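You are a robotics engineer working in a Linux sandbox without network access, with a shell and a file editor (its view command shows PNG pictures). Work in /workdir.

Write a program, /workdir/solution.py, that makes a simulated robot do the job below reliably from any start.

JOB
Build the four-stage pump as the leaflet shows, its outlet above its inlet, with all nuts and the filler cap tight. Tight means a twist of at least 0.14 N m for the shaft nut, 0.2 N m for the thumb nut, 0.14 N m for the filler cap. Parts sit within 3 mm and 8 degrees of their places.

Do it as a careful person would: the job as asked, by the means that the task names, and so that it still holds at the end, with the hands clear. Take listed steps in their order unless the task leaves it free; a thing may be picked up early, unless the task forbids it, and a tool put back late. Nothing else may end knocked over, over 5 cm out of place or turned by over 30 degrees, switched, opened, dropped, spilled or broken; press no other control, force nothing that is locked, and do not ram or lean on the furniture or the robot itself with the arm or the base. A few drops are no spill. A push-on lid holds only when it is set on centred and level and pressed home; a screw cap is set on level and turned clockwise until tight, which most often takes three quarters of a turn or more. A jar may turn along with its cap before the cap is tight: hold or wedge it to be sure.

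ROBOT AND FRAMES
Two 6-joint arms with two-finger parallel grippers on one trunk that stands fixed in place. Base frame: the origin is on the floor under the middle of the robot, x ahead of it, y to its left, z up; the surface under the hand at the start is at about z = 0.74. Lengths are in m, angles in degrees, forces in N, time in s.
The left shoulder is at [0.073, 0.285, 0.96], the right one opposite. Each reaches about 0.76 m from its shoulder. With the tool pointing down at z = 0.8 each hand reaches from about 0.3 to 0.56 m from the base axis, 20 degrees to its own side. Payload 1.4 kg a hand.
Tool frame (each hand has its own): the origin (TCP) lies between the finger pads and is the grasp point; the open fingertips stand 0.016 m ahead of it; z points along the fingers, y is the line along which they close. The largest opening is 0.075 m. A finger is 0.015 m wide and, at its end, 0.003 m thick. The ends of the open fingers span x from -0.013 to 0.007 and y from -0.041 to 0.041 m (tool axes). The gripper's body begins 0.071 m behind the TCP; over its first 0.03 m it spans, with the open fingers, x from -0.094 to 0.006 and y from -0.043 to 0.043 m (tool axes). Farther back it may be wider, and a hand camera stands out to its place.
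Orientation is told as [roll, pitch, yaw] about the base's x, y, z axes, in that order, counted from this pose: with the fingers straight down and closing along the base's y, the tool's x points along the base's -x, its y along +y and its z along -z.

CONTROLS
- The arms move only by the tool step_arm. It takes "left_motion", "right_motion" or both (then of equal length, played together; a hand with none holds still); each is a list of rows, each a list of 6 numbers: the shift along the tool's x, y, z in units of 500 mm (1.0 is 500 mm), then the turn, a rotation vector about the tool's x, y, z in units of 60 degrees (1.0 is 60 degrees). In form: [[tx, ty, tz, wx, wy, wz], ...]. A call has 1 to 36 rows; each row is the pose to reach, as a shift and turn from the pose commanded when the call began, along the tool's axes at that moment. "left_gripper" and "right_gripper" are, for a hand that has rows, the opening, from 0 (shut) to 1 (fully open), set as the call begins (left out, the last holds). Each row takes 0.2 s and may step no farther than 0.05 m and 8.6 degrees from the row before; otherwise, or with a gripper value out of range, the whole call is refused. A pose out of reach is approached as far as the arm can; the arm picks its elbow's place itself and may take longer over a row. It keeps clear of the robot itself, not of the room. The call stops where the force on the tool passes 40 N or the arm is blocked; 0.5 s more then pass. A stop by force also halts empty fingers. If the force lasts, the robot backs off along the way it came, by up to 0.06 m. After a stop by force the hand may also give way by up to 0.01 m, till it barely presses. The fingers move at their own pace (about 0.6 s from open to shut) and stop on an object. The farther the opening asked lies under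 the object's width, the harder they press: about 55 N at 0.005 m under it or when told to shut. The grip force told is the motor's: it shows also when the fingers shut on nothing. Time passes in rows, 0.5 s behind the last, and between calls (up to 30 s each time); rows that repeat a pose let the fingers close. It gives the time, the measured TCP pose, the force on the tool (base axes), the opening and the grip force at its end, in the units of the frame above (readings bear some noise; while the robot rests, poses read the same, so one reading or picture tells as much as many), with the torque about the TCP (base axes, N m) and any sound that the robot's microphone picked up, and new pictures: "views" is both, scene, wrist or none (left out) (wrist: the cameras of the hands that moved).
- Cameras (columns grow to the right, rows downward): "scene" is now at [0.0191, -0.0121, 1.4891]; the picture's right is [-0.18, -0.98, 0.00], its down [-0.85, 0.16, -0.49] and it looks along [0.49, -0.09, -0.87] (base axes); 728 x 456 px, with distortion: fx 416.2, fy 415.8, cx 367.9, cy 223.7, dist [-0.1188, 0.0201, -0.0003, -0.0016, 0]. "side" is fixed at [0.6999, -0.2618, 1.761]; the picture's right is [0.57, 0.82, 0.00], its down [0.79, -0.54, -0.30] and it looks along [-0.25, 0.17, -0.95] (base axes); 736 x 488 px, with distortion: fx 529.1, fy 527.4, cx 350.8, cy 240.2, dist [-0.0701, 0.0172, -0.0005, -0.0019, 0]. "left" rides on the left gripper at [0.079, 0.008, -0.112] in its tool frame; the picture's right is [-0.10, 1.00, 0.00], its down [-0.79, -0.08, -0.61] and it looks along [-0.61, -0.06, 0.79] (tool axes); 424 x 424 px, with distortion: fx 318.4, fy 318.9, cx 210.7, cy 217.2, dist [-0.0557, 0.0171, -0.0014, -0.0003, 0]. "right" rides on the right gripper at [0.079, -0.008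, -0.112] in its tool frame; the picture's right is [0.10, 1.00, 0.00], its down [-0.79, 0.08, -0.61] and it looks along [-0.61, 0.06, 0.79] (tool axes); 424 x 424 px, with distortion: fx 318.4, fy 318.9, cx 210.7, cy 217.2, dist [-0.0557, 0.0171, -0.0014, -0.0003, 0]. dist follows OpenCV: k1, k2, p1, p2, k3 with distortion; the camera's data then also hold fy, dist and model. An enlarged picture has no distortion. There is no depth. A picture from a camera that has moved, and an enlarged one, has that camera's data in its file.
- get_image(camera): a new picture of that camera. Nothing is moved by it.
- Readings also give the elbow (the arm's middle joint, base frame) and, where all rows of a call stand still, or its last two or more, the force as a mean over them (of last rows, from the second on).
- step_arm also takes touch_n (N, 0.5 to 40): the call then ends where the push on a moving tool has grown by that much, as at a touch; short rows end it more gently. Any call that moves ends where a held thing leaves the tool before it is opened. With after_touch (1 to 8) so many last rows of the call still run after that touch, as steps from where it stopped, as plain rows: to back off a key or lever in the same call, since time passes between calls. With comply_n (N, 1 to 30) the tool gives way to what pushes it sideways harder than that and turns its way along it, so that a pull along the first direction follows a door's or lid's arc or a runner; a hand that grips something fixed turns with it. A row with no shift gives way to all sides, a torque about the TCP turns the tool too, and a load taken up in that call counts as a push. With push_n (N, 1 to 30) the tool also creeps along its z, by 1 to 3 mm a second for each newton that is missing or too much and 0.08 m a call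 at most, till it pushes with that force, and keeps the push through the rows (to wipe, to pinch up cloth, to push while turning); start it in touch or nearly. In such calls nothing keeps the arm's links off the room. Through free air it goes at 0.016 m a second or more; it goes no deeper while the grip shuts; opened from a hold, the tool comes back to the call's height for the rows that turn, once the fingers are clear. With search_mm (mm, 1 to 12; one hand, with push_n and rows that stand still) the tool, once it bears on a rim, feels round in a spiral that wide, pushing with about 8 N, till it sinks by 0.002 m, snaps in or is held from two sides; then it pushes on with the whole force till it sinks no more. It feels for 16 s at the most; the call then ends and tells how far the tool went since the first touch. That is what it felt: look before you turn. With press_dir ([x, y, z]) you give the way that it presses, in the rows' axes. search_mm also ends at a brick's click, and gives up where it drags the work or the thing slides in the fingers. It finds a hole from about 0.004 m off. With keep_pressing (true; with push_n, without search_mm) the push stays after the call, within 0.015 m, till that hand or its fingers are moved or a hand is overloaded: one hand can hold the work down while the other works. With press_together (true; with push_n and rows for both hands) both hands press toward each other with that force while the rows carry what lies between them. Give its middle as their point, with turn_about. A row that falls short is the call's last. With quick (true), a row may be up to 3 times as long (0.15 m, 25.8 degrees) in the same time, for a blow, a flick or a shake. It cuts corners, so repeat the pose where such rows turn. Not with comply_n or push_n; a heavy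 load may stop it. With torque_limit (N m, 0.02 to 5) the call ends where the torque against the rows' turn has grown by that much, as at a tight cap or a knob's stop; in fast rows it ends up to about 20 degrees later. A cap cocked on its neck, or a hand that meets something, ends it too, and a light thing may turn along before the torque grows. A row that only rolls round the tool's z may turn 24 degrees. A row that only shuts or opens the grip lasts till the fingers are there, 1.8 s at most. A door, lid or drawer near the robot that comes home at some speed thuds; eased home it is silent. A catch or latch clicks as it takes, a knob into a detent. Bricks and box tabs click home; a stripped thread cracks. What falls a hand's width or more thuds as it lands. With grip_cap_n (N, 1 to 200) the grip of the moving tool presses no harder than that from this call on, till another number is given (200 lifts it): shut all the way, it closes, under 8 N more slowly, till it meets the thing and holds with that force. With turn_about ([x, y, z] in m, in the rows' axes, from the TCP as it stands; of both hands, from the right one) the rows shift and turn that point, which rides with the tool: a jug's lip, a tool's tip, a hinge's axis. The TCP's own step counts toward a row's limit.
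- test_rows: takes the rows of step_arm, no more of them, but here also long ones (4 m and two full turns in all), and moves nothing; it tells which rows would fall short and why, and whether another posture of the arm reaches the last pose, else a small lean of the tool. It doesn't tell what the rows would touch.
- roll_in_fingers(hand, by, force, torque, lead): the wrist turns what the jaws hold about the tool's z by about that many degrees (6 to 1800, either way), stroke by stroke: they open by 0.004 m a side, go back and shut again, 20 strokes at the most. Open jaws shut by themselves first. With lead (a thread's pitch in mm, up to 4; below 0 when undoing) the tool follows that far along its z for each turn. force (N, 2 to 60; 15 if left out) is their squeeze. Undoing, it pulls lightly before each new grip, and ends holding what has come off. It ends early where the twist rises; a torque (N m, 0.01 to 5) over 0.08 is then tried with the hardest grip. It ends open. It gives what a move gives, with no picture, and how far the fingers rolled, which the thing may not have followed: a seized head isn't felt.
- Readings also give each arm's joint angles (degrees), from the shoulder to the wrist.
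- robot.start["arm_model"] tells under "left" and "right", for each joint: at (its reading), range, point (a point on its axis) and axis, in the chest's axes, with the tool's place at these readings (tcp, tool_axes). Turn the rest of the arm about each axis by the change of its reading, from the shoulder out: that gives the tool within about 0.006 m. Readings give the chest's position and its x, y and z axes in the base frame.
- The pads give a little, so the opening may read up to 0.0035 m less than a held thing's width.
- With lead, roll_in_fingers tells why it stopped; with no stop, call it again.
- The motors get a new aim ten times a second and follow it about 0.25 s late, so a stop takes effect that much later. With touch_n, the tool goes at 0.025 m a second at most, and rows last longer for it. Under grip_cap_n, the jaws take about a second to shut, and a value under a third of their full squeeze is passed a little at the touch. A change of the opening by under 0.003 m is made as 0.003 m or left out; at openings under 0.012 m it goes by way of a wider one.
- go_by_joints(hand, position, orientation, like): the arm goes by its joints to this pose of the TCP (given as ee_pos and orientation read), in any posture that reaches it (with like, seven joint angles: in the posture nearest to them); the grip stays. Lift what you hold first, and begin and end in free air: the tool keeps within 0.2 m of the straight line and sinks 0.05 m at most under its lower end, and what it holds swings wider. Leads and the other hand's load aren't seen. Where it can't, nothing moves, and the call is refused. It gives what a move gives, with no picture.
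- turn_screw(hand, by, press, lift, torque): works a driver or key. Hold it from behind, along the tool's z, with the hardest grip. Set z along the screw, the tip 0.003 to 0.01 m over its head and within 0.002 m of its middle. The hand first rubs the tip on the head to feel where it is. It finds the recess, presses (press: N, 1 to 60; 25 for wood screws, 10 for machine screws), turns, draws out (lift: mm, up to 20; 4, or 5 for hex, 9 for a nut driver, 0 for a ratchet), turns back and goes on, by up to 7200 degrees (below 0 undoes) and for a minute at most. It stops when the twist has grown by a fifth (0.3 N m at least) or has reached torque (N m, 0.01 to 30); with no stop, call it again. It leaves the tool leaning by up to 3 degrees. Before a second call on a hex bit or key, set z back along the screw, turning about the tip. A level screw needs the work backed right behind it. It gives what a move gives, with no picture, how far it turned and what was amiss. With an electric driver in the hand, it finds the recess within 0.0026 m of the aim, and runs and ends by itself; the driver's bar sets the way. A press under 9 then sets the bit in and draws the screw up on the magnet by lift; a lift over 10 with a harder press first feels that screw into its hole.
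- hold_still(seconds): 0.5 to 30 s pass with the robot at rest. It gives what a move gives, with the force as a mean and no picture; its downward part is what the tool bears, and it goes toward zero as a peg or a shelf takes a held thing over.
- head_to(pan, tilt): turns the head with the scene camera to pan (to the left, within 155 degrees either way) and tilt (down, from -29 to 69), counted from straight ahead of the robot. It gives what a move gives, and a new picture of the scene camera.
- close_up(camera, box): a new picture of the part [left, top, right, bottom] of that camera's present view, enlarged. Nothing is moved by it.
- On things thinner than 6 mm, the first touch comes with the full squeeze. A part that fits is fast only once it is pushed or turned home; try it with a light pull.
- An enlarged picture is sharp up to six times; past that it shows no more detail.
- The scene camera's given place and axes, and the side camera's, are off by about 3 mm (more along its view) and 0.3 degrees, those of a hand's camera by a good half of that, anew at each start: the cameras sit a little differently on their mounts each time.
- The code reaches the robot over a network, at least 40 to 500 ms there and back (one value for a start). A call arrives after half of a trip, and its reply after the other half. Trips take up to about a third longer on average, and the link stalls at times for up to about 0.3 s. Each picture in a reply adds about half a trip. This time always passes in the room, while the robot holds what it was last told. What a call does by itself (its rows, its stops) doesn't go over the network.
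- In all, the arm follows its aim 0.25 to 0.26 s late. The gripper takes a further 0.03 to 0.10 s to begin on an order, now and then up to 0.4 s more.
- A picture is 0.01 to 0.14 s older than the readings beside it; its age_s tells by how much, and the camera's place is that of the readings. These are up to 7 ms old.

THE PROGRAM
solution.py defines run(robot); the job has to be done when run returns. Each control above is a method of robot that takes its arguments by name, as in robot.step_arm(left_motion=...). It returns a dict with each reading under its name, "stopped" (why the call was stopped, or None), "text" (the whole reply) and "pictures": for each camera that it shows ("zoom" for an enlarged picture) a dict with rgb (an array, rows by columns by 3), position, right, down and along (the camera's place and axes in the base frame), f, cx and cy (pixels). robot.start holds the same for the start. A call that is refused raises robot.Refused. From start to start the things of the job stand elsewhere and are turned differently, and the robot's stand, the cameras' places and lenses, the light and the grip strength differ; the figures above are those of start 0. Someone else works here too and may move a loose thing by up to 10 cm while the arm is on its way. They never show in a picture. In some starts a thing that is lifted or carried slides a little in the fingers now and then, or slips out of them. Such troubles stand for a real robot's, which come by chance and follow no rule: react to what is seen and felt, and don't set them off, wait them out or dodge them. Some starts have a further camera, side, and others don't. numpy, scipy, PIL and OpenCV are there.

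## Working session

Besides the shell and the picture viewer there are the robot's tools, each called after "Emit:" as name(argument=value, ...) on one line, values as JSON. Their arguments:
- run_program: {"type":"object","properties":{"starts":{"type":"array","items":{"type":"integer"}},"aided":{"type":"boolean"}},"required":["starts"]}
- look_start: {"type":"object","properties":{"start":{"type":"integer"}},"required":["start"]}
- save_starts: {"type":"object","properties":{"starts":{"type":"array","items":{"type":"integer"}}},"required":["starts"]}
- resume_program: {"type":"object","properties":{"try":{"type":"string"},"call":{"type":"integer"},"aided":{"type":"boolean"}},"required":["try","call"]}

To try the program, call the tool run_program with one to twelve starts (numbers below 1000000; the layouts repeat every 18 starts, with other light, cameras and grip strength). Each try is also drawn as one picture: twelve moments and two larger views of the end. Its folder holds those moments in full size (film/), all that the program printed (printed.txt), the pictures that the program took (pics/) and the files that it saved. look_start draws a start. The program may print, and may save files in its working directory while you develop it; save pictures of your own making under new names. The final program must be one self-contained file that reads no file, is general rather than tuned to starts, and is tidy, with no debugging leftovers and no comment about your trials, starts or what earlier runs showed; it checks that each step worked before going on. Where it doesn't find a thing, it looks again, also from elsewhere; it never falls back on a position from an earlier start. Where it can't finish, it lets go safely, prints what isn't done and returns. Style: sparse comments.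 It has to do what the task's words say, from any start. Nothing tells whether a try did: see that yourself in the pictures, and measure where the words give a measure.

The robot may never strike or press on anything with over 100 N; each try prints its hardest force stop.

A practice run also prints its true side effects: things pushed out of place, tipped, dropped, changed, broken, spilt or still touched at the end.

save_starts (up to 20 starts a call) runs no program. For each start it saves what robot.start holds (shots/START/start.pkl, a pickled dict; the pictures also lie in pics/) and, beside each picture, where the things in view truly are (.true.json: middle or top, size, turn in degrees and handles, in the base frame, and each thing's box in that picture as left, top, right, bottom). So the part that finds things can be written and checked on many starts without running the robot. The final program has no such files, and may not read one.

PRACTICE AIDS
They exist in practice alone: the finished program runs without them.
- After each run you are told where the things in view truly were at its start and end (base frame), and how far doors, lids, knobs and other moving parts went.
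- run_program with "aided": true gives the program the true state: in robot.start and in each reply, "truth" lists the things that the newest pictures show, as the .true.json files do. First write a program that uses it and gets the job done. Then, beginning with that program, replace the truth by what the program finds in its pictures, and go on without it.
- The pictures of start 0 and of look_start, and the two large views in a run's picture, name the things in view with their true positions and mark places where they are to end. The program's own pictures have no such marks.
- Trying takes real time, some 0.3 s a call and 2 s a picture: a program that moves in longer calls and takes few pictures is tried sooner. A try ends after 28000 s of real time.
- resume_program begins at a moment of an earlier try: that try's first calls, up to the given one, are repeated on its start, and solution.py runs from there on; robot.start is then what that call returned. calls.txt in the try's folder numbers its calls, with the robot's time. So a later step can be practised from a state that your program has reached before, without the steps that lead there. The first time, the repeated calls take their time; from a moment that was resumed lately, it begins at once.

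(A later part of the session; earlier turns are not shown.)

```bash
cd /workdir; cat src/b_vision.py src/c_models.py
```

```text
# ---------------------------------------------------------------- pictures and edge models

LIGHT, GREEN, RED, WARM, ANY = range(5)


class View:
    """An undistorted picture with its camera's pose."""

    def __init__(self, picture):
        self.p = np.array(picture["position"], float)
        self.R = Rotation.from_matrix(np.c_[picture["right"], picture["down"], picture["along"]]).as_matrix()
        self.f = np.array([picture["f"], picture.get("fy", picture["f"])])
        self.c = np.array([picture["cx"], picture["cy"]])
        self.dist = np.array(picture.get("dist", np.zeros(5)), float)
        self.K = np.array([[self.f[0], 0, self.c[0]], [0, self.f[1], self.c[1]], [0, 0, 1]])
        self.rgb = np.ascontiguousarray(picture["rgb"])
        if self.dist.any():
            self.rgb = cv2.undistort(self.rgb, self.K, self.dist)
        self.size = np.array(self.rgb.shape[1::-1])
        r, g, b = cv2.split(cv2.GaussianBlur(self.rgb.astype(np.float32), (0, 0), 0.8) / 100)
        self.channels = np.dstack([(r + g + b) / 3, g - r, r - g, (r + g) / 2 - b])
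        self.mask = np.zeros(self.rgb.shape[:2], np.uint8)

    def pixel(self, X, camera=None):
        p, R = camera or (self.p, self.R)
        Y = (X - p) @ R
        return Y[..., :2] / np.maximum(Y[..., 2:], 1e-3) * self.f + self.c

    def ray(self, uv):
        n = (np.asarray(uv, float) - self.c) / self.f
        return np.concatenate([n, np.ones(n.shape[:-1] + (1,))], -1) @ self.R.T

    def on_level(self, uv, z):
        d = self.ray(uv)
        return self.p + d * (z - self.p[2]) / d[..., 2:]

    def seen_from(self, t, R):
        """The camera's pose in the frame of a thing at (t, R)."""
        return (self.p - t) @ R, R.T @ self.R

    def sample(self, X, image=None):
        u = self.pixel(X).astype(np.float32).reshape(X.shape[0], -1, 2)
        image = self.rgb if image is None else image
        values = cv2.remap(image, u[..., 0], u[..., 1], cv2.INTER_LINEAR, borderMode=cv2.BORDER_REPLICATE)
        return values.reshape(X.shape[:-1] + image.shape[2:]).astype(np.float32)

    def shows(self, X, camera=None, border=3):
        u = self.pixel(X, camera)
        k = np.clip(u, 0, self.size - 1).astype(int)
        return (u > border).all(-1) & (u < self.size - 1 - border).all(-1) & (self.mask[k[..., 1], k[..., 0]] == 0)

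    def cover(self, X, grow=2):
        """Masks the convex outline of these points."""
        outline = cv2.convexHull(np.clip(self.pixel(X), -5000, 5000).astype(np.int32))
        cv2.fillConvexPoly(self.mask, outline, 1)
        cv2.polylines(self.mask, [outline], True, 1, 2 * grow + 1)

    def box_round(self, X, camera=None):
        """The part of this camera's raw picture that holds the points."""
        p, R = camera or (self.p, self.R)
        u = cv2.projectPoints((X - p) @ R, np.zeros(3), np.zeros(3), self.K, self.dist)[0][:, 0]
        half = self.size / 2 * np.clip((np.ptp(u, axis=0) / self.size).max(), 1 / 6, 0.97)
        middle = np.clip((u.min(0) + u.max(0)) / 2, half, self.size - half)
        return [float(v) for v in np.r_[middle - half, middle + half]]


# An edge model has one row a point: place, tangent, outward direction, channel, sign of the step outward.
def edge_points(X, tangent, outward, channel, sign):
    n = len(X)
    return np.c_[X, np.broadcast_to(tangent, (n, 3)), np.broadcast_to(outward, (n, 3)),
                 np.full(n, channel), np.full(n, sign)]


def line(a, b, outward, channel=ANY, sign=0, n=12):
    a, b = np.array(a, float), np.array(b, float)
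    return edge_points(a + (np.arange(n)[:, None] + 0.5) / n * (b - a), unit(b - a), outward, channel, sign)


def ring(centre, radius, channel=ANY, sign=0, n=36, middle=0.0, half=180.0, axes=EYE):
    a = (middle - half + 2 * half * (np.arange(n) + 0.5) / n) * DEG
    outward = np.outer(np.cos(a), axes[0]) + np.outer(np.sin(a), axes[1])
    tangent = np.outer(-np.sin(a), axes[0]) + np.outer(np.cos(a), axes[1])
    return edge_points(centre + radius * outward, tangent, outward, channel, sign)


def flanks(centre, radius, low, high, eye, channel=ANY, sign=0, n=10):
    """The two outlines of an upright cylinder."""
    foot = np.array([centre[0], centre[1], 0])
    spread = np.arccos(min(radius / np.hypot(*(eye - foot)[:2]), 1)) / DEG
    sides = [toward(bearing(eye - foot) + s * spread) for s in (-1, 1)]
    return np.vstack([line(foot + radius * o + low * UP, foot + radius * o + high * UP, o, channel, sign, n)
                      for o in sides])


def unhidden(E, eye, cylinders=(), boxes=(), slack=0.0004):
    X = E[:, :3]
    d = eye - X
    d = np.where(np.abs(d) < 1e-9, 1e-9, d)
    hidden = np.zeros(len(X), bool)
    for x, y, radius, low, high in cylinders:
        o = X[:, :2] - [x, y]
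        a, b = (d[:, :2] ** 2).sum(1), (o * d[:, :2]).sum(1)
        disc = b * b - a * ((o * o).sum(1) - (radius - slack) ** 2)
        root = np.sqrt(np.maximum(disc, 0))
        u, v = (low + slack - X[:, 2]) / d[:, 2], (high - slack - X[:, 2]) / d[:, 2]
        enter = np.maximum((-b - root) / a, np.minimum(u, v)).clip(min=0)
        hidden |= (disc > 0) & (enter < np.minimum((-b + root) / a, np.maximum(u, v)).clip(max=1))
    for low, high in boxes:
        u, v = (np.add(low, slack) - X) / d, (np.subtract(high, slack) - X) / d
        hidden |= np.minimum(u, v).max(1).clip(min=0) < np.maximum(u, v).min(1).clip(max=1)
    return E[~hidden]


def edge_pixels(view, E, camera):
    u = view.pixel(E[:, :3], camera)
    tangent = unit(view.pixel(E[:, :3] + 1e-4 * E[:, 3:6], camera) - u + 1e-9)
    normal = tangent[:, ::-1] * [1, -1]
    outward = view.pixel(E[:, :3] + 1e-4 * E[:, 6:9], camera) - u
    return u, normal * np.where((outward * normal).sum(1) < 0, -1, 1)[:, None], tangent


def find_steps(view, E, u, normal, tangent, span):
    """Offsets and strengths of the steps in colour across each edge point."""
    k = np.arange(-span - 1, span + 2)
    profile = 0
    for side in (-1.5, 0, 1.5):
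        xy = (u[:, None] + side * tangent[:, None] + k[None, :, None] * normal[:, None]).astype(np.float32)
        profile = profile + cv2.remap(view.channels, xy[..., 0], xy[..., 1], cv2.INTER_LINEAR,
                                      borderMode=cv2.BORDER_REPLICATE) / 3
    G = (profile[:, 2:] - profile[:, :-2]) / 2
    channel = E[:, 9].astype(int)
    signed = np.take_along_axis(G, np.minimum(channel, WARM)[:, None, None], 2)[..., 0] * E[:, 10:11]
    either = np.sqrt(G[..., LIGHT] ** 2 + G[..., GREEN] ** 2 + 2 * G[..., WARM] ** 2)
    S = np.where((channel == ANY)[:, None], either, signed.clip(min=0))
    S = S / (profile[..., LIGHT].mean(1, keepdims=True) + 0.15)
    before, here, after = S[:, :-2], S[:, 1:-1], S[:, 2:]
    peak = (here > before) & (here >= after) & (here > 0.012) & (here > 0.3 * here.max(1, keepdims=True))
    offset = np.arange(1 - span, span) + 0.5 * (before - after) / np.where(peak, before - 2 * here + after, -1)
    return np.where(peak, offset, 1e3), here


def likely_shifts(view, E, camera, reach, count):
    """Shifts in the picture that lay the model's edges on those seen."""
    k = max(1, int(np.ceil(reach / 22)))
    w, h = view.size // k
    small = cv2.resize(view.channels[:h * k, :w * k], (w, h), interpolation=cv2.INTER_AREA)
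    small = cv2.GaussianBlur(small, (0, 0), 1.0)
    free = cv2.resize(view.mask, (w, h), interpolation=cv2.INTER_NEAREST)[..., None] == 0
    m = int(np.ceil(reach / k))
    gy, gx = (np.pad(g * free / (small[..., :1] + 0.15), ((m + 1, m + 2), (m + 1, m + 2), (0, 0)))
              for g in np.gradient(small, axis=(0, 1)))
    u, normal, _ = edge_pixels(view, E, camera)
    votes = np.zeros((2 * m + 1, 2 * m + 1), np.float32)
    for (x, y), n, e in zip(np.round((u + 0.5) / k + 0.5).astype(int), normal.astype(np.float32), E):
        dx, dy = gx[y:y + 2 * m + 1, x:x + 2 * m + 1], gy[y:y + 2 * m + 1, x:x + 2 * m + 1]
        across, along = dx * n[0] + dy * n[1], dx * n[1] - dy * n[0]
        if e[9] == ANY:
            weights = np.float32([1, 1, 0, 2])
            vote = 0.6 * (np.sqrt(across ** 2 @ weights) - np.sqrt(along ** 2 @ weights))
        else:
            vote = across[..., int(e[9])] * e[10] - 0.7 * np.abs(along[..., int(e[9])])
        vote = vote.clip(min=0)
        votes += vote / (vote + 0.03)
    shifts = []
    for _ in range(count):
        y, x = np.unravel_index(votes.argmax(), votes.shape)
        shifts.append(np.array([x - m, y - m], float) * k)
        votes[max(0, y - 3):y + 4, max(0, x - 3):x + 4] = 0
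    return shifts, k


def pixel_motion(view, X, t, R):
    """Motion in the picture of a thing's points for each of its six twists."""
    W = X @ R.T
    Y = (W + t - view.p) @ view.R
    D = view.R.T[None, :2] - (Y[:, :2] / Y[:, 2:])[:, :, None] * view.R.T[None, 2:]
    D = D * view.f[None, :, None] / Y[:, 2, None, None]
    return np.concatenate([D, np.cross(W[:, None], D)], 2)


class Fit:
    """A model laid on a picture: its pose, how sure that is, and how well the edges agree."""

    def __init__(self, t, R, score=-1.0, cov=None):
        self.t, self.R, self.score, self.cov = t, R, score, cov


def twisted(t, R, twist):
    return t + twist[:3], rotation(twist[3:]) @ R


def slack(shift, turn):
    """One-sigma twists from shifts in mm and turns in degrees along the base axes."""
    return np.diag(np.r_[np.broadcast_to(shift, 3) / 1000, np.broadcast_to(turn, 3) * DEG])


def fit_model(view, model, t0, R0, B, count=3, noise=1.5):
    """Pose of a model near (t0, R0); the columns of B are the one-sigma twists that it may be off by."""
    def visible(t, R):
        camera = view.seen_from(t, R)
        E = model(camera[0])
        return E[view.shows(E[:, :3], camera)], camera

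    best = Fit(t0, R0)
    first, camera = visible(t0, R0)
    if len(first) < 8:
        return best
    motion = pixel_motion(view, first[:, :3], t0, R0) @ B
    common = motion.mean(0)
    shifts, grain = likely_shifts(view, first, camera, np.clip(3 * np.linalg.norm(common, 2), 6, 130), count)
    wide = np.clip(2 * np.sqrt(((motion - common) ** 2).sum((1, 2)).mean()), 2 * grain + 3, 22)
    for shift in shifts:
        x = common.T @ np.linalg.solve(common @ common.T + np.eye(2), shift)
        for span in (wide, wide * 0.6 + 1, wide * 0.3 + 2, 4, 3):
            t, R = twisted(t0, R0, B @ x)
            E, camera = visible(t, R)
            if len(E) < 8:
                break
            u, normal, tangent = edge_pixels(view, E, camera)
            offsets, strengths = find_steps(view, E, u, normal, tangent, int(span) + 2)
            A = np.einsum("ni,nij->nj", normal, pixel_motion(view, E[:, :3], t, R)) @ B
            relative = strengths / (strengths.max(1, keepdims=True) + 1e-6)
            rows, start = np.arange(len(E)), x
            for scale in np.geomspace(span * 0.6, max(span * 0.25, 0.8), 4):
                misses = offsets - (A @ (x - start))[:, None]
                pick = np.argmax(relative / (1 + (misses / scale) ** 2), 1)
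                miss, clear = misses[rows, pick], strengths[rows, pick] / (strengths[rows, pick] + 0.02)
                weight = clear / (1 + (miss / scale) ** 2) ** 2 / max(noise, scale) ** 2
                H = (A * weight[:, None]).T @ A + np.eye(len(x))
                x = x + np.linalg.solve(H, A.T @ (weight * miss) - x)
        else:
            score = (np.exp(-0.5 * miss ** 2) * clear).sum() / max(len(E), len(first)) - 0.002 * x @ x
            if score > best.score:
                best = Fit(*twisted(t0, R0, B @ x), score, B @ np.linalg.inv(H) @ B.T)
    return best


def search_model(view, model, t0, R0, B, enough=0.5, tries=12):
    """Fits anew from spread guesses of distance and turn until the fit is good."""
    guesses = np.random.default_rng(0).normal(size=(tries, B.shape[1]))
    best = fit_model(view, model, t0, R0, B)
    for guess in guesses:
        if best.score > enough:
            break
        t, R = twisted(t0, R0, B @ guess)
        back = rotation(np.cross(unit(t - view.p), unit(t0 - view.p)))
        fit = fit_model(view, model, view.p + back @ (t - view.p), back @ R, B, count=2)
        best = max(best, fit, key=lambda f: f.score)
    return best


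# ---------------------------------------------------------------- shapes, in mm

MM = 0.001
NEAR, FAR, ROUND = 0, 180, None

# A finger along its length (tool z): its thickness and its far edge (tool x); the near edge is straight.
FINGER = np.array([[15.2, 2.63, -6], [10, 3.64, -10], [0, 5.42, -18], [-10, 7.11, -25], [-20, 10.96, -32],
                   [-35, 17.36, -50], [-55, 23, -85]])
FINGER_NEAR = 6.0
FINGER_INNER = np.array([[14, -6.2], [10, -9.75], [3, -16.2], [-6, -22.3], [-16, -28.6]])

# Pump frame: origin on the table under the shaft, x away from the robot.
PUMP = SimpleNamespace(
    fixture_x=66.1, fixture_y=78.1, fixture_low=8.6, fixture_top=8.0, screw_x=58.0, screw_y=70.0, screw_r=4.25,
    screw_top=9.8, plate_x=49.05, plate_y=61.4, plate_low=11.4, plate_top=17.9, body_r=32.8, body_top=53.0,
    ring_outer=24.4, ring_low=54.15, ring_inner=20.7, ring_top=57.55, inlet_x=49.4, inlet_z=34.15, inlet_r=10.8,
    rod_y=50.0, rod_r=3.75, rod_thread=178.7, rod_top=197.2, thread_r=3.72, tip_r=2.6, hex_r=5.72, hex_top=136.0,
    shaft_thread=143.05, shaft_top=154.45)

IMPELLER = SimpleNamespace(
    disc_r=23.5, disc_top=2.25, hub_r=9.1, hub_top=12.0, hex_r=6.1, vane_at=29.4, vane_sweep=4.16, vane_curl=-0.017,
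    vane_top=9.1, vane_half=0.9, vane_end=22.3)

HEAD = SimpleNamespace(
    body_r=28.7, shoulder=21.0, top_r=25.95, top=23.65, ear_y=50.0, ear_r=11.8, ear_low=14.15, hole_r=4.4,
    arm_half=9.9, boss_r=12.3, boss_top=32.3, neck_r=8.95, neck_tip=7.9, neck_top=40.0, port_x=46.0, port_z=13.2,
    port_r=10.35)

# Turned parts: rims as (radius, height, the half that shows), walls as (radius, low, high), knurl as (lobes, depth).
TURNED = {
    "seal": ([[11.72, 11, ROUND], [6.3, 11, ROUND], [12.04, 8.27, NEAR], [11.96, 0.1, NEAR]],
             [[12, 8.5, 10.7], [12, 0.3, 2.5]], None),
    "sleeve": ([[9.06, 11.8, FAR], [9.61, 11.39, NEAR], [7.02, 12.04, NEAR], [6.1, 10.91, FAR], [9.58, 0.42, NEAR]],
               [[9.5, 1, 11]], None),
    "collar": ([[8.88, 7.8, FAR], [9.08, 7.79, NEAR], [5.28, 8.08, NEAR], [4.46, 7.1, FAR], [9.01, 0.22, NEAR]],
               [[9, 0.6, 7.4]], None),
    "diffuser": ([[29.02, 0.23, NEAR], [29.07, 23.62, NEAR], [23.46, 28, ROUND], [21.73, 28.3, FAR],
                  [10.4, 28.05, ROUND], [12.09, 28.03, NEAR]], [[29, 1, 23]], None),
    "shaft nut": ([[8.88, 14, ROUND], [9.74, 13.21, NEAR], [4.54, 14, ROUND], [9.74, 0.3, NEAR]],
                  [[9.6, 1, 13]], [14, 0.029]),
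    "thumb nut": ([[12.85, 13, FAR], [13.1, 12.7, NEAR], [4.6, 13.07, ROUND], [13.1, 3.25, NEAR]],
                  [[12.98, 4, 12.5]], [16, 0.031]),
    "cap": ([[13.31, 14, ROUND], [14.59, 12.85, NEAR], [14.6, 0.3, NEAR]], [[14.47, 1, 12.5]], [18, 0.034]),
}


def in_metres(edges):
    return np.vstack(edges) * ([MM] * 3 + [1] * 8)


def polyline(points, channel=ANY, sign=0, n=1):
    """Edges along a chain of points that has its outside on the right, seen from above."""
    a, b = np.repeat(points[:-1], n, axis=0), np.repeat(points[1:], n, axis=0)
    share = np.tile((np.arange(n) + 0.5) / n, len(points) - 1)[:, None]
    return edge_points(a + share * (b - a), unit(b - a), unit(np.cross(b - a, UP)), channel, sign)


def turned_edges(kind, eye):
    rims, walls, knurl = TURNED[kind]
    eye = eye / MM
    edges = [flanks([0, 0], r, low, high, eye, n=int(high - low) // 2 + 2) for r, low, high in walls]
    for r, z, half in rims:
        if knurl:
            k = np.arange(2 * knurl[0] + 1)
            rim = polyline(r * (1 - knurl[1] * (k % 2))[:, None] * toward(k * 180 / knurl[0]) + z * UP)
        else:
            rim = ring(z * UP, r, n=40)
        shown = half is ROUND or np.abs(wrap(bearing(rim) - bearing(eye) - half)) < 80
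        edges.append(rim[shown].reshape(-1, rim.shape[1]))
    return in_metres(edges)


def impeller_edges(eye):
    d, eye = IMPELLER, eye / MM
    front = bearing(eye)
    edges = [ring([0, 0, 0], d.disc_r, n=24, middle=front, half=85), ring(d.disc_top * UP, d.disc_r, n=16, middle=front, half=70),
             ring(d.hub_top * UP, d.hub_r, LIGHT, -1, 30),
             polyline(d.hex_r * toward(np.arange(7) * 60) + d.hub_top * UP, LIGHT, 1, 4)]
    r = np.linspace(10.5, d.vane_end, 7)[:, None]
    for k in range(6):
        spine = r * toward(60 * k + d.vane_at + (r[:, 0] - 16) * (d.vane_sweep + d.vane_curl * (r[:, 0] - 16)))
        side = unit(np.cross(np.gradient(spine, axis=0), UP)) * d.vane_half
        spine = spine + d.vane_top * UP
        edges += [polyline(spine + side, LIGHT, -1), polyline((spine - side)[::-1], LIGHT, -1)]
    return unhidden(in_metres(edges), eye * MM, [np.array([0, 0, d.hub_r, 0, d.hub_top]) * MM])


def head_solids():
    d = HEAD
    cylinders = [[0, 0, d.body_r, 0, d.shoulder], [0, 0, d.top_r, 0, d.top], [0, 0, d.boss_r, 0, d.boss_top],
                 [0, 0, d.neck_r, 0, d.neck_top - 1], [0, d.ear_y, d.ear_r, d.ear_low, d.top],
                 [0, -d.ear_y, d.ear_r, d.ear_low, d.top]]
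    boxes = [[[-d.arm_half, -d.ear_y, d.ear_low], [d.arm_half, d.ear_y, d.top]],
             [[1 - d.port_x, -8, d.port_z - 8], [0, 8, d.port_z + 8]]]
    return np.array(cylinders) * MM, np.array(boxes) * MM


def head_edges(eye):
    d, eye = HEAD, eye / MM
    front = bearing(eye)
    edges = [ring([0, 0, 0], d.body_r, GREEN, -1, 20, front, 80), flanks([0, 0], d.body_r, 1, d.shoulder - 1, eye, GREEN, -1, 6),
             ring(d.top * UP, d.top_r, ANY, 0, 16, 180, 60), ring(d.top * UP, d.top_r, ANY, 0, 16, 0, 60),
             ring(d.neck_top * UP, d.neck_tip, ANY, 0, 14, front + 180, 70), ring(d.boss_top * UP, d.neck_r, GREEN, 1, 10, front, 70),
             flanks([0, 0], d.neck_r, d.boss_top + 1, d.neck_top - 1, eye, ANY, 0, 3),
             ring(d.boss_top * UP, d.boss_r, ANY, 0, 12, front, 70)]
    for s in (-1, 1):
        ear = np.array([0, s * d.ear_y, 0])
        edges += [ring(ear + d.top * UP, d.ear_r, ANY, 0, 22, 90 * s, 115), ring(ear + d.top * UP, d.hole_r, ANY, 0, 14),
                  ring(ear + d.ear_low * UP, d.ear_r, ANY, 0, 12, bearing(eye - ear), 80),
                  flanks(ear, d.ear_r, d.ear_low + 1, d.top - 1, eye, GREEN, -1, 3)]
        edges += [line([x, s * 29, d.top], [x, s * 42, d.top], [x, 0, 0], n=5) for x in (-d.arm_half, d.arm_half)]
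        across = s * unit(np.cross(eye - d.port_z * UP, EYE[0]))
        rim = d.port_z * UP + d.port_r * across
        edges.append(line(rim - [31, 0, 0], rim - [d.port_x - 2, 0, 0], across, GREEN, -1, 6))
    edges.append(ring([-d.port_x, 0, d.port_z], d.port_r - 0.5, ANY, 0, 20, axes=EYE[1:]))
    return unhidden(in_metres(edges), eye * MM, *head_solids())


def part_edges(kind):
    return {"impeller": impeller_edges, "head": head_edges}.get(kind) or (lambda eye: turned_edges(kind, eye))


def base_solids():
    d = PUMP
    cylinders = [[0, 0, d.body_r, 0, d.body_top], [0, 0, 5, 0, d.hex_top]]
    boxes = [[[1 - d.inlet_x, -13, d.inlet_z - 11], [0, 13, d.inlet_z + 11]],
             [[1 - d.plate_x, 1 - d.plate_y, d.plate_low], [d.plate_x - 1, d.plate_y - 1, d.plate_top - 1]]]
    for s in (-1, 1):
        cylinders += [[0, s * d.rod_y, d.rod_r, 0, d.rod_top - 2], [0, s * d.rod_y, 8, 0, d.plate_top + 16]]
        boxes += [[[s * 56 - 7, -18, 0], [s * 56 + 7, 18, 20]], [[-16, s * 68 - 7, 0], [16, s * 68 + 7, 20]]]
    return np.array(cylinders) * MM, np.array(boxes) * MM


def base_edges(eye):
    d, eye = PUMP, eye / MM
    front = bearing(eye)
    edges = []
    for s in (-1, 1):
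        for half, low, top, channel, sign, n in (([d.plate_x, d.plate_y], d.plate_low, d.plate_top, GREEN, -1, 20),
                                                 ([d.fixture_x, d.fixture_y], d.fixture_low, d.fixture_top, WARM, 1, 16)):
            for i in (0, 1):
                middle = s * half[i] * EYE[i] + (low if eye[i] * s > half[i] else top) * UP
                reach = (half[1 - i] - 4) * EYE[1 - i]
                edges.append(line(middle - reach, middle + reach, s * EYE[i], channel, sign, n))
        edges += [ring([s * d.screw_x, y, d.screw_top], d.screw_r, LIGHT, 1, 8) for y in (-d.screw_y, d.screw_y)]
        rod = np.array([0, s * d.rod_y, 0])
        edges.append(flanks(rod, d.rod_r, 40, d.rod_thread - 2, eye, n=24))
    for y, low, top in ((0, d.shaft_thread, d.shaft_top), (d.rod_y, d.rod_thread, d.rod_top), (-d.rod_y, d.rod_thread, d.rod_top)):
        facing = bearing(eye - [0, y, 0])
        edges += [flanks([0, y], d.thread_r, low + 1, top - 2, eye, n=4), ring([0, y, top], d.tip_r, ANY, 0, 6, facing + 180, 55),
                  ring([0, y, low], d.rod_r, ANY, 0, 4, facing, 55)]
    corners = d.hex_r * toward(30 + 60 * np.arange(6))
    order = np.argsort(wrap(bearing(corners - eye) - front - 180))
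    edges += [line(c + 60 * UP, c + (d.hex_top - 1) * UP, c, n=16) for c in corners[order[[0, -1]]]]
    edges += [ring(d.ring_low * UP, d.ring_outer, GREEN, 1, 20, front, 73), ring(d.ring_top * UP, d.ring_inner, GREEN, -1, 20, front, 73),
              ring(d.body_top * UP, d.body_r, ANY, 0, 24, front + 180, 75), flanks([0, 0], d.body_r, 28, d.body_top - 3, eye, n=5),
              ring([-d.inlet_x, 0, d.inlet_z], d.inlet_r, RED, -1, 24, axes=EYE[1:])]
    return unhidden(in_metres(edges), eye * MM, *base_solids())


def finger_edges(width):
    edges = []
    for s in (-1, 1):
        outer = np.c_[np.full(6, FINGER_NEAR), s * (width / MM / 2 + FINGER[:6, 1]), FINGER[:6, 0]]
        inner = np.c_[FINGER_INNER[:, 1], np.full(5, s * width / MM / 2), FINGER_INNER[:, 0]]
        edges += [line(a, b, [0, s, 0], LIGHT, 1, 5) for a, b in zip(outer[:-1], outer[1:])]
        edges += [line(a, b, [0, -s, 0], LIGHT, 1, 5) for a, b in zip(inner[:-1], inner[1:])]
        edges.append(line(outer[0] - [0, s * 2, 0], outer[0], UP, LIGHT, 1, 4))
    edges = in_metres(edges)
    return lambda eye: edges


def finger_solids(width):
    """Convex pieces of the hand that show in its own camera."""
    stations = np.array([[[x, width / MM / 2 + y, z] for x in (FINGER_NEAR, far) for y in (0, thick)]
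                         for z, thick, far in FINGER])
    pieces = [stations[k:k + 2].reshape(-1, 3) * [1, s, 1] for k in range(len(stations) - 1) for s in (-1, 1)]
    rail = np.array([[x, y, z] for x in (-94, 6) for y in (-70, 70) for z in (-60, -80)])
    return [piece * MM for piece in pieces + [rail]]


@lru_cache(maxsize=None)
def hand_balls(width_mm):
    """Balls (x, y, z, radius) that fill the hand; the fingers' come first."""
    balls = []
    for z in (13, 7, 0, -8, -17, -28, -40, -50):
        thick, far = (np.interp(-z, -FINGER[:, 0], FINGER[:, k]) for k in (1, 2))
        r = thick / 2
        for x in np.linspace(FINGER_NEAR - r, far + r, 4):
            balls += [[x, s * (width_mm / 2 + r), z, r] for s in (-1, 1)]
    balls += [[x, y, -70, 11] for x in np.linspace(-83, -5, 6) for y in np.linspace(-33, 33, 5)]
    balls += [[-44, 0, z, 33] for z in (-100, -125, -150)] + [[-44, 0, -175, 45], [-80, 0, -88, 17]]
    balls += [[x, 0, -112, 9] for x in (-5, 10, 25, 40, 55)] + [[86, y, -120, 14] for y in (-8, 8)]
    return np.array(balls) * MM


FINGER_BALLS = 64
```

```bash
cd /workdir; cat src/d_arm.py src/e_bench.py
```

```text
# ---------------------------------------------------------------- the arms

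def between(a, b, shares):
    """Poses on the straight way from pose a to pose b."""
    shares = np.asarray(shares, float)[:, None]
    return a[0] + shares * (b[0] - a[0]), rotation(shares * rotvec(b[1] @ a[1].T)) @ a[1]


def resampled(way, marks):
    return np.array([np.interp(marks, np.arange(len(way)), joint) for joint in way.T]).T


class Arm:
    """One arm, moved in true coordinates by way of an error model learnt from its camera."""

    # Joint offsets, sag, shift and turn of the arm's base, shift and turn of the tool.
    SPREAD = np.r_[np.array([0.7, 0.7, 0.7, 4, 2.5, 3, 0.5, 0.5, 1, 0.5]) * DEG,
                   [0.015] * 3, [0.4 * DEG] * 3, [0.003] * 3, [0.7 * DEG] * 3]
    STICTION = np.array([0.12, 0.33, 0.22, 0.2, 0.25, 0.22]) * DEG

    def __init__(self, robot, hand):
        self.robot, self.hand = robot, hand
        self.side = 1 if hand == "left" else -1
        self.link = Linkage(robot.start, hand)
        self.errors = np.zeros(len(self.SPREAD))
        self.doubt = np.diag(self.SPREAD)
        self.sightings = []
        self.finger_shift = np.zeros(3)
        self.read(robot.start)
        self.lens = View(robot.start["pictures"][hand])
        self.mount = self.lens.seen_from(*self.link.forward(self.q))
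        self.aim = self.q
        self.home = self.link.inverse(np.array([0.22, 0.47 * self.side, 0.98]), leaning(30 * self.side, 20))
        self.held = None

    def read(self, reply):
        turn = Rotation.from_euler("xyz", reply[self.hand + "_orientation"], degrees=True).as_matrix()
        self.q = self.link.refined(self.link.from_readings(reply[self.hand + "_joint angles"]),
                                   reply[self.hand + "_ee_pos"], turn @ FLIP)
        self.width = reply[self.hand + "_width"]
        self.force = np.array(reply[self.hand + "_ft_force"])
        self.torque = np.array(reply[self.hand + "_ft_torque"])
        return reply

    @staticmethod
    def bend(q, e):
        pitch = np.cumsum(q[..., 1:4], axis=-1)
        sag = np.zeros(q.shape)
        sag[..., 1:4] = e[6:9] * np.sin(pitch + [0, np.pi / 2, 0])
        sag[..., 4] = e[9] * np.cos(pitch[..., 2]) * np.sin(q[..., 4])
        return e[:6] + sag

    def pose(self, q=None, errors=None):
        """True pose of the tool at these readings."""
        q = self.q if q is None else q
        e = self.errors if errors is None else errors
        p, R = self.link.forward(q + self.bend(q, e))
        R = R @ rotation(e[19:22])
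        p = p + R @ (e[16:19] + self.finger_shift) - self.link.base
        tilt = rotation(e[13:16])
        return self.link.base + e[10:13] + apply(tilt, p), tilt @ R

    def angles(self, p, R):
        """Readings at which the tool truly has this pose."""
        e = self.errors
        back = rotation(-e[13:16])
        R = back @ R
        p = apply(back, p - self.link.base - e[10:13]) + self.link.base - R @ (e[16:19] + self.finger_shift)
        true = self.link.inverse(p, R @ rotation(-e[19:22]))
        return true - self.bend(true - self.bend(true - e[:6], e), e)

    def margin(self, p, R):
        return self.link.margin(self.angles(p, R))

    def camera(self, q=None, errors=None):
        p, R = self.pose(q, errors)
        return p + R @ (self.mount[0] - self.finger_shift), R @ self.mount[1]

    def look(self, points):
        """An enlarged picture of the points, placed where the camera truly is."""
        box = self.lens.box_round(points, self.camera())
        view = View(self.robot.close_up(camera=self.hand, box=box)["pictures"]["zoom"])
        axes = view.R @ self.mount[1].T
        self.q = self.link.refined(self.q, view.p - axes @ self.mount[0], axes)
        view.p, view.R = self.camera()
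        p, R = self.pose()
        for solid in finger_solids(self.width):
            view.cover(p + solid @ R.T)
        return view

    def find_fingers(self):
        """Measures where the open fingers lie before the camera."""
        p, R = self.pose()
        view = self.look(p + box_points([-0.005, 0, 0], [0.005, 0.047, 0.016]) @ R.T)
        view.mask[:] = 0
        p, R = self.pose()
        fit = fit_model(view, finger_edges(self.width), p, R, slack(2, 0.17))
        if fit.score > 0.55:
            self.finger_shift = self.finger_shift + (fit.t - p) @ R
        return fit.score > 0.55

    def misjudged(self, q, errors, t):
        """The twist by which a thing at t would seem off if the errors were these."""
        (p, R), (p1, R1) = self.camera(q), self.camera(q, errors)
        turn = R @ R1.T
        return np.r_[p + turn @ (t - p1) - t, rotvec(turn)]

    def uncertainty(self, t):
        """One-sigma twists of a thing at t as this arm's camera sees it."""
        B = np.array([self.misjudged(self.q, self.errors + 0.01 * d, t) / 0.01 for d in self.doubt.T]).T
        return np.linalg.cholesky(B @ B.T + slack(0.6, 0.15) ** 2)

    def learn(self, view, fit, t, R):
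        """Refines the error model from a fit of a thing whose true pose is (t, R)."""
        weight = np.linalg.inv(np.linalg.cholesky(fit.cov + slack(0.4, 0.12) ** 2))
        self.sightings.append((self.q, (fit.t - view.p) @ view.R, view.R.T @ fit.R, t, R, weight))

        def residuals(x):
            rows = []
            for q, seen_t, seen_R, t, R, weight in self.sightings:
                p, axes = self.camera(q, x * self.SPREAD)
                rows.append(weight @ np.r_[p + axes @ seen_t - t, rotvec(axes @ seen_R @ R.T)])
            return np.concatenate(rows)

        x = self.errors / self.SPREAD
        for round_ in range(3):
            r = residuals(x)
            J = np.array([residuals(x + 1e-3 * d) - r for d in np.eye(len(x))]).T / 1e-3
            weights = 1 / np.sqrt(1 + (r / 3) ** 2) if round_ else np.ones(len(r))
            H = (J * weights[:, None]).T @ J + np.eye(len(x))
            x = x - np.linalg.solve(H, J.T @ (weights * r) + x)
        self.errors = x * self.SPREAD
        self.doubt = self.SPREAD[:, None] * np.linalg.cholesky(np.linalg.inv(H))
        return np.abs(residuals(x)).max()

    def nearest(self, p, R):
        """The posture at this place with the least extra lean."""
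        tilts = rotation(np.outer(np.arange(0, 41, 2) * -DEG, np.cross(UP, unit((p - self.link.base) * [1, 1, 0]))))
        q = self.angles(p, tilts @ R)
        margins = self.link.margin(q)
        return q[np.argmax(margins.clip(max=2))]

    def send(self, aims, grip=None, **options):
        """Plays joint aims as rows; tells whether they ran to the end."""
        for k in range(0, len(aims), 36):
            p0, R0 = self.link.forward(self.aim)
            p, R = self.link.forward(aims[k:k + 36])
            rows = np.c_[(p - p0) @ R0 / 0.5, rotvec(R0.T @ R) / DEG / 60]
            order = {self.hand + "_motion": rows.tolist(), **options}
            if grip is not None:
                order[self.hand + "_gripper"] = float(np.clip(grip / 0.075, 0, 1))
            self.reply = self.read(self.robot.step_arm(**order))
            if self.reply["stopped"] or "out of reach" in self.reply["text"]:
                self.aim = self.q
                return False
            self.aim = aims[k:k + 36][-1]
        return True

    def with_lead(self, way, keep):
        """Aims that lead each joint by as much as its friction holds it back."""
        lead = np.clip(self.aim - way[0], -keep * self.STICTION, keep * self.STICTION)
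        aims = way + np.linspace(1, 0, len(way))[:, None] * (self.aim - way[0] - lead)
        aims[0] += lead
        for k, step in enumerate(np.diff(way, axis=0), 1):
            full = np.sign(step) * np.maximum(self.STICTION, np.sign(step) * lead)
            lead = lead + np.clip(full - lead, -10 * np.abs(step), 10 * np.abs(step))
            aims[k] += lead
        return np.clip(aims, self.link.limits[:, 0] + 0.005, self.link.limits[:, 1] - 0.005)

    def follow(self, path, speed=0.2, spin=38.0, keep=1.0, **options):
        """Goes through joint postures, in m/s and degrees/s, easing into the last."""
        way = np.vstack([self.q, path])
        if np.isnan(way).any():
            raise Trouble("a pose is out of reach")
        way = self.with_lead(resampled(way, np.linspace(0, len(way) - 1, 12 * len(way))), keep)
        p, R = self.link.forward(way)
        turns = np.linalg.norm(rotvec(R[:-1].transpose(0, 2, 1) @ R[1:]), axis=1) / DEG
        rows = np.r_[0, np.cumsum(np.maximum(np.linalg.norm(np.diff(p, axis=0), axis=1) / speed, turns / spin))] / 0.2
        paces = np.r_[np.ones(int(rows[-1]) + 1), 0.4, 0.1]
        marks = np.interp(np.cumsum(paces) / paces.sum() * rows[-1], rows, np.arange(len(rows)))
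        return self.send(resampled(way, marks), **options)

    def straight(self, p, R=None, **options):
        start = self.pose()
        goal = p, start[1] if R is None else R
        return self.follow(self.angles(*between(start, goal, np.linspace(0, 1, 7)[1:])), **options)

    def settle(self, p, R, within=0.0005, tries=5):
        """Nudges the tool to a pose, with the first three joints alone once its turn is right."""
        for _ in range(tries):
            here, axes = self.pose()
            if np.linalg.norm(rotvec(axes @ R.T)) > 0.9 * DEG:
                goal = self.angles(p, R)
            elif np.linalg.norm((here - p) * [1, 1, 0.6]) > within:
                J = (self.pose(self.q + 1e-3 * np.eye(6)[:3])[0] - here).T / 1e-3
                goal = self.q + np.r_[np.linalg.solve(J.T @ J + 1e-4 * EYE, J.T @ (p - here)), 0, 0, 0]
            else:
                break
            self.follow(goal, speed=0.03, keep=4.0)
        return np.linalg.norm(self.pose()[0] - p)

    def grip(self, width, **options):
        self.send(self.aim[None], grip=width, **options)
        return self.width

    def jump(self, q):
        """Goes to a posture by the joints, which also makes the aim known again."""
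        p, R = self.link.forward(q)
        angles = Rotation.from_matrix(R @ FLIP).as_euler("xyz", degrees=True)
        self.read(self.robot.go_by_joints(hand=self.hand, position=p.tolist(), orientation=angles.tolist()))
        self.aim = q


# ---------------------------------------------------------------- what stands where

def kind(radius, height, waist, tips, period=360.0):
    """A part's size, the radius where it is gripped, the fingertips' height there, and its symmetry."""
    return SimpleNamespace(radius=radius * MM, height=height * MM, waist=waist * MM, tips=tips * MM, period=period,
                           opening=(2 * waist + 11) * MM)


KINDS = {
    "seal": kind(12, 11, 12, 2), "sleeve": kind(9.5, 12, 9.5, 2.5), "collar": kind(9, 8, 9, 1.5),
    "impeller": kind(23.5, 12, 23.5, 1.5, 60), "diffuser": kind(29, 28, 29, 10), "head": kind(29, 40, 12.3, 25.5),
    "shaft nut": kind(9.7, 14, 9.7, 3, 360 / 14), "thumb nut": kind(13, 13, 13, 3, 360 / 16),
    "cap": kind(14.6, 14, 14.6, 3, 360 / 18),
}
CORNER = np.array([0.004, 0.0, 0.0155])


class Part:
    def __init__(self, name, t, R=EYE):
        self.name, self.t, self.R = name, np.array(t, float), R

    @property
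    def size(self):
        return KINDS[self.name]

    @property
    def yaw(self):
        return bearing(self.R[:, 0])

    def outline(self, margin=0.0):
        """Points round the part, for framing a picture."""
        r = self.size.radius
        flat = [r * toward(a) for a in range(0, 360, 45)]
        if self.name == "head":
            flat += [np.array(v) * MM for v in ([-47, 0, 0], [0, 63, 0], [0, -63, 0])]
        flat = np.array(flat) + margin * unit(np.array(flat))
        return self.t + np.vstack([flat - margin / 2 * UP, flat + (self.size.height + margin / 2) * UP]) @ self.R.T

    def blocks(self):
        """Upright rounded boxes: x, y, half length, half width, yaw, rounding, top."""
        x, y, z = self.t
        if self.name != "head":
            return [[x, y, 0, 0, 0, self.size.radius, z + self.size.height]]
        port = self.t - 0.03 * self.R[:, 0]
        top = z + HEAD.top * MM
        return [[x, y, 0, 0, 0, 0.029, top], [x, y, 0, 0.05, self.yaw, 0.012, top], [x, y, 0, 0, 0, 0.0123, z + 0.04],
                [port[0], port[1], 0.016, 0.011, self.yaw, 0, top]]

    def balls(self):
        """Balls that fill the part."""
        r = min(self.size.radius, self.size.height / 2)
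        spots = (self.size.radius - r) * toward(np.arange(0, 360, 45)) + r * UP
        if self.name == "head":
            r, spots = 0.013, np.vstack([0.016 * toward(np.arange(0, 360, 45)), [[-0.035, 0, 0], [0, 0.05, 0.006], [0, -0.05, 0.006]]]) + 0.013 * UP
        return np.c_[self.t + spots @ self.R.T, np.full(len(spots), r)]

    def solids(self):
        """Cylinders and boxes that hide what lies behind, in the part's own frame."""
        if self.name == "head":
            return head_solids()
        tiers = {"impeller": [(22, 9), (9.1, 12)], "diffuser": [(29, 23.6), (23.4, 28)]}.get(self.name)
        tiers = np.array(tiers) * MM if tiers else [(self.size.radius * 0.96, self.size.height)]
        return np.array([[0, 0, r, 0, top] for r, top in tiers]), np.zeros((0, 2, 3))


def grasp_pose(name, t, heading, lean):
    """The tool's pose with its fingertips beside a part that stands at t."""
    R = leaning(heading, lean)
    return t + KINDS[name].tips * UP - 0.001 * toward(heading) - R @ CORNER, R


def gaps(points, radii, blocks):
    """Least distance from each ball to the blocks."""
    x, y, long, wide, yaw, rounding, top = np.asarray(blocks, np.float32).T
    points = points.astype(np.float32)
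    dx, dy, above = points[..., :1] - x, points[..., 1:2] - y, points[..., 2:] - top
    c, s = np.cos(yaw * np.float32(DEG)), np.sin(yaw * np.float32(DEG))
    beside = np.hypot((np.abs(dx * c + dy * s) - long).clip(min=0), (np.abs(dy * c - dx * s) - wide).clip(min=0)) - rounding
    outside = np.hypot(beside.clip(min=0), above.clip(min=0))
    return (outside + np.maximum(beside, above).clip(max=0)).min(-1) - radii


class Bench:
    """The pump, the loose parts and the tray."""

    def __init__(self, t, R):
        self.t, self.R = t, R
        self.level = t[2]
        self.loose, self.built, self.tray = [], [], []

    def at(self, y, z):
        return self.t + self.R @ [0, y, z]

    @property
    def yaw(self):
        return bearing(self.R[:, 0])

    def solids(self):
        """What the built parts hide, in the pump's frame."""
        cylinders, boxes = [np.zeros((0, 5))], [np.zeros((0, 2, 3))]
        for part in self.built:
            t = (part.t - self.t) @ self.R
            own = part.solids()
            cylinders.append(own[0] + [t[0], t[1], 0, t[2], t[2]])
            boxes.append(own[1] + t)
        return np.vstack(cylinders), np.vstack(boxes)

    def edges(self):
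        """Edge model of the pump as far as it is built."""
        solids = self.solids()
        large = [((part.t - self.t) @ self.R, part_edges(part.name)) for part in self.built if part.name in ("diffuser", "head")]

        def edges(eye):
            parts = [model(eye - t) + np.r_[t, np.zeros(8)] for t, model in large[-2:]]
            return unhidden(np.vstack([base_edges(eye)] + parts), eye, *solids)
        return edges

    def edges_of(self, part):
        """Edge model of a part on the pump, without what the pump hides."""
        t, R = (part.t - self.t) @ self.R, self.R.T @ part.R
        cylinders, boxes = (np.vstack(pair) for pair in zip(base_solids(), self.solids()))

        def edges(eye):
            E = part_edges(part.name)(eye)
            return unhidden(np.c_[t + E[:, :3] @ R.T, E], t + R @ eye, cylinders, boxes, 0.001)[:, 3:]
        return edges

    def blocks(self, without=None):
        d, yaw = PUMP, self.yaw
        pump = [[0, 0, d.fixture_x, d.fixture_y, 0, 22], [0, 0, 0, 0, d.body_r, d.ring_top], [-30, 0, 20, 13, 0, 48],
                [0, 0, 0, 0, d.hex_r, d.shaft_top]] + [[0, s * d.rod_y, 0, 0, 4, d.rod_top] for s in (-1, 1)]
        blocks = [[*(self.t + self.R @ [x, y, 0])[:2], long, wide, yaw, r, self.level + top]
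                  for x, y, long, wide, r, top in np.array(pump) * MM]
        return blocks + [b for part in self.loose + self.built if part is not without for b in part.blocks()]

    def clearance(self, p, R, width, without=None, load=None):
        """Least gap round the hand; the fingers may come close to the table and the tray."""
        balls = hand_balls(round(width / MM))
        if load is not None:
            balls = np.vstack([balls, load])
        points = p[..., None, :] + balls[:, :3] @ np.swapaxes(R, -1, -2)
        low, high = points.reshape(-1, 3).min(0) - 0.07, points.reshape(-1, 3).max(0) + 0.07
        blocks = [b for b in self.blocks(without) if b[6] > low[2] and (np.array(b[:2]) > low[:2] - 0.08).all()
                  and (np.array(b[:2]) < high[:2] + 0.08).all()]
        floor = self.tray + [[0, 0, 9, 9, 0, 0, self.level]]
        least = gaps(points[..., FINGER_BALLS:, :], balls[FINGER_BALLS:, 3], floor).min(-1)
        return np.minimum(least, gaps(points, balls[:, 3], blocks).min(-1)) if blocks else least

    def strain(self, arm, p, R, width, without=None, load=None, least=0.003):
        """Cost of poses from their nearness to joint limits and to things; infinite where they can't be had."""
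        margin = arm.margin(p, R)
        cost = np.full(margin.shape, np.inf)
        ok = margin > 1.0
        if ok.any():
            gap = self.clearance(np.broadcast_to(p, ok.shape + (3,))[ok], R[ok], width, without, load)
            cost[ok] = np.where(gap > least, 3 * np.exp(-margin[ok] / 3) + 6 * np.exp(-np.abs(gap) / 0.005), np.inf)
        return cost
```

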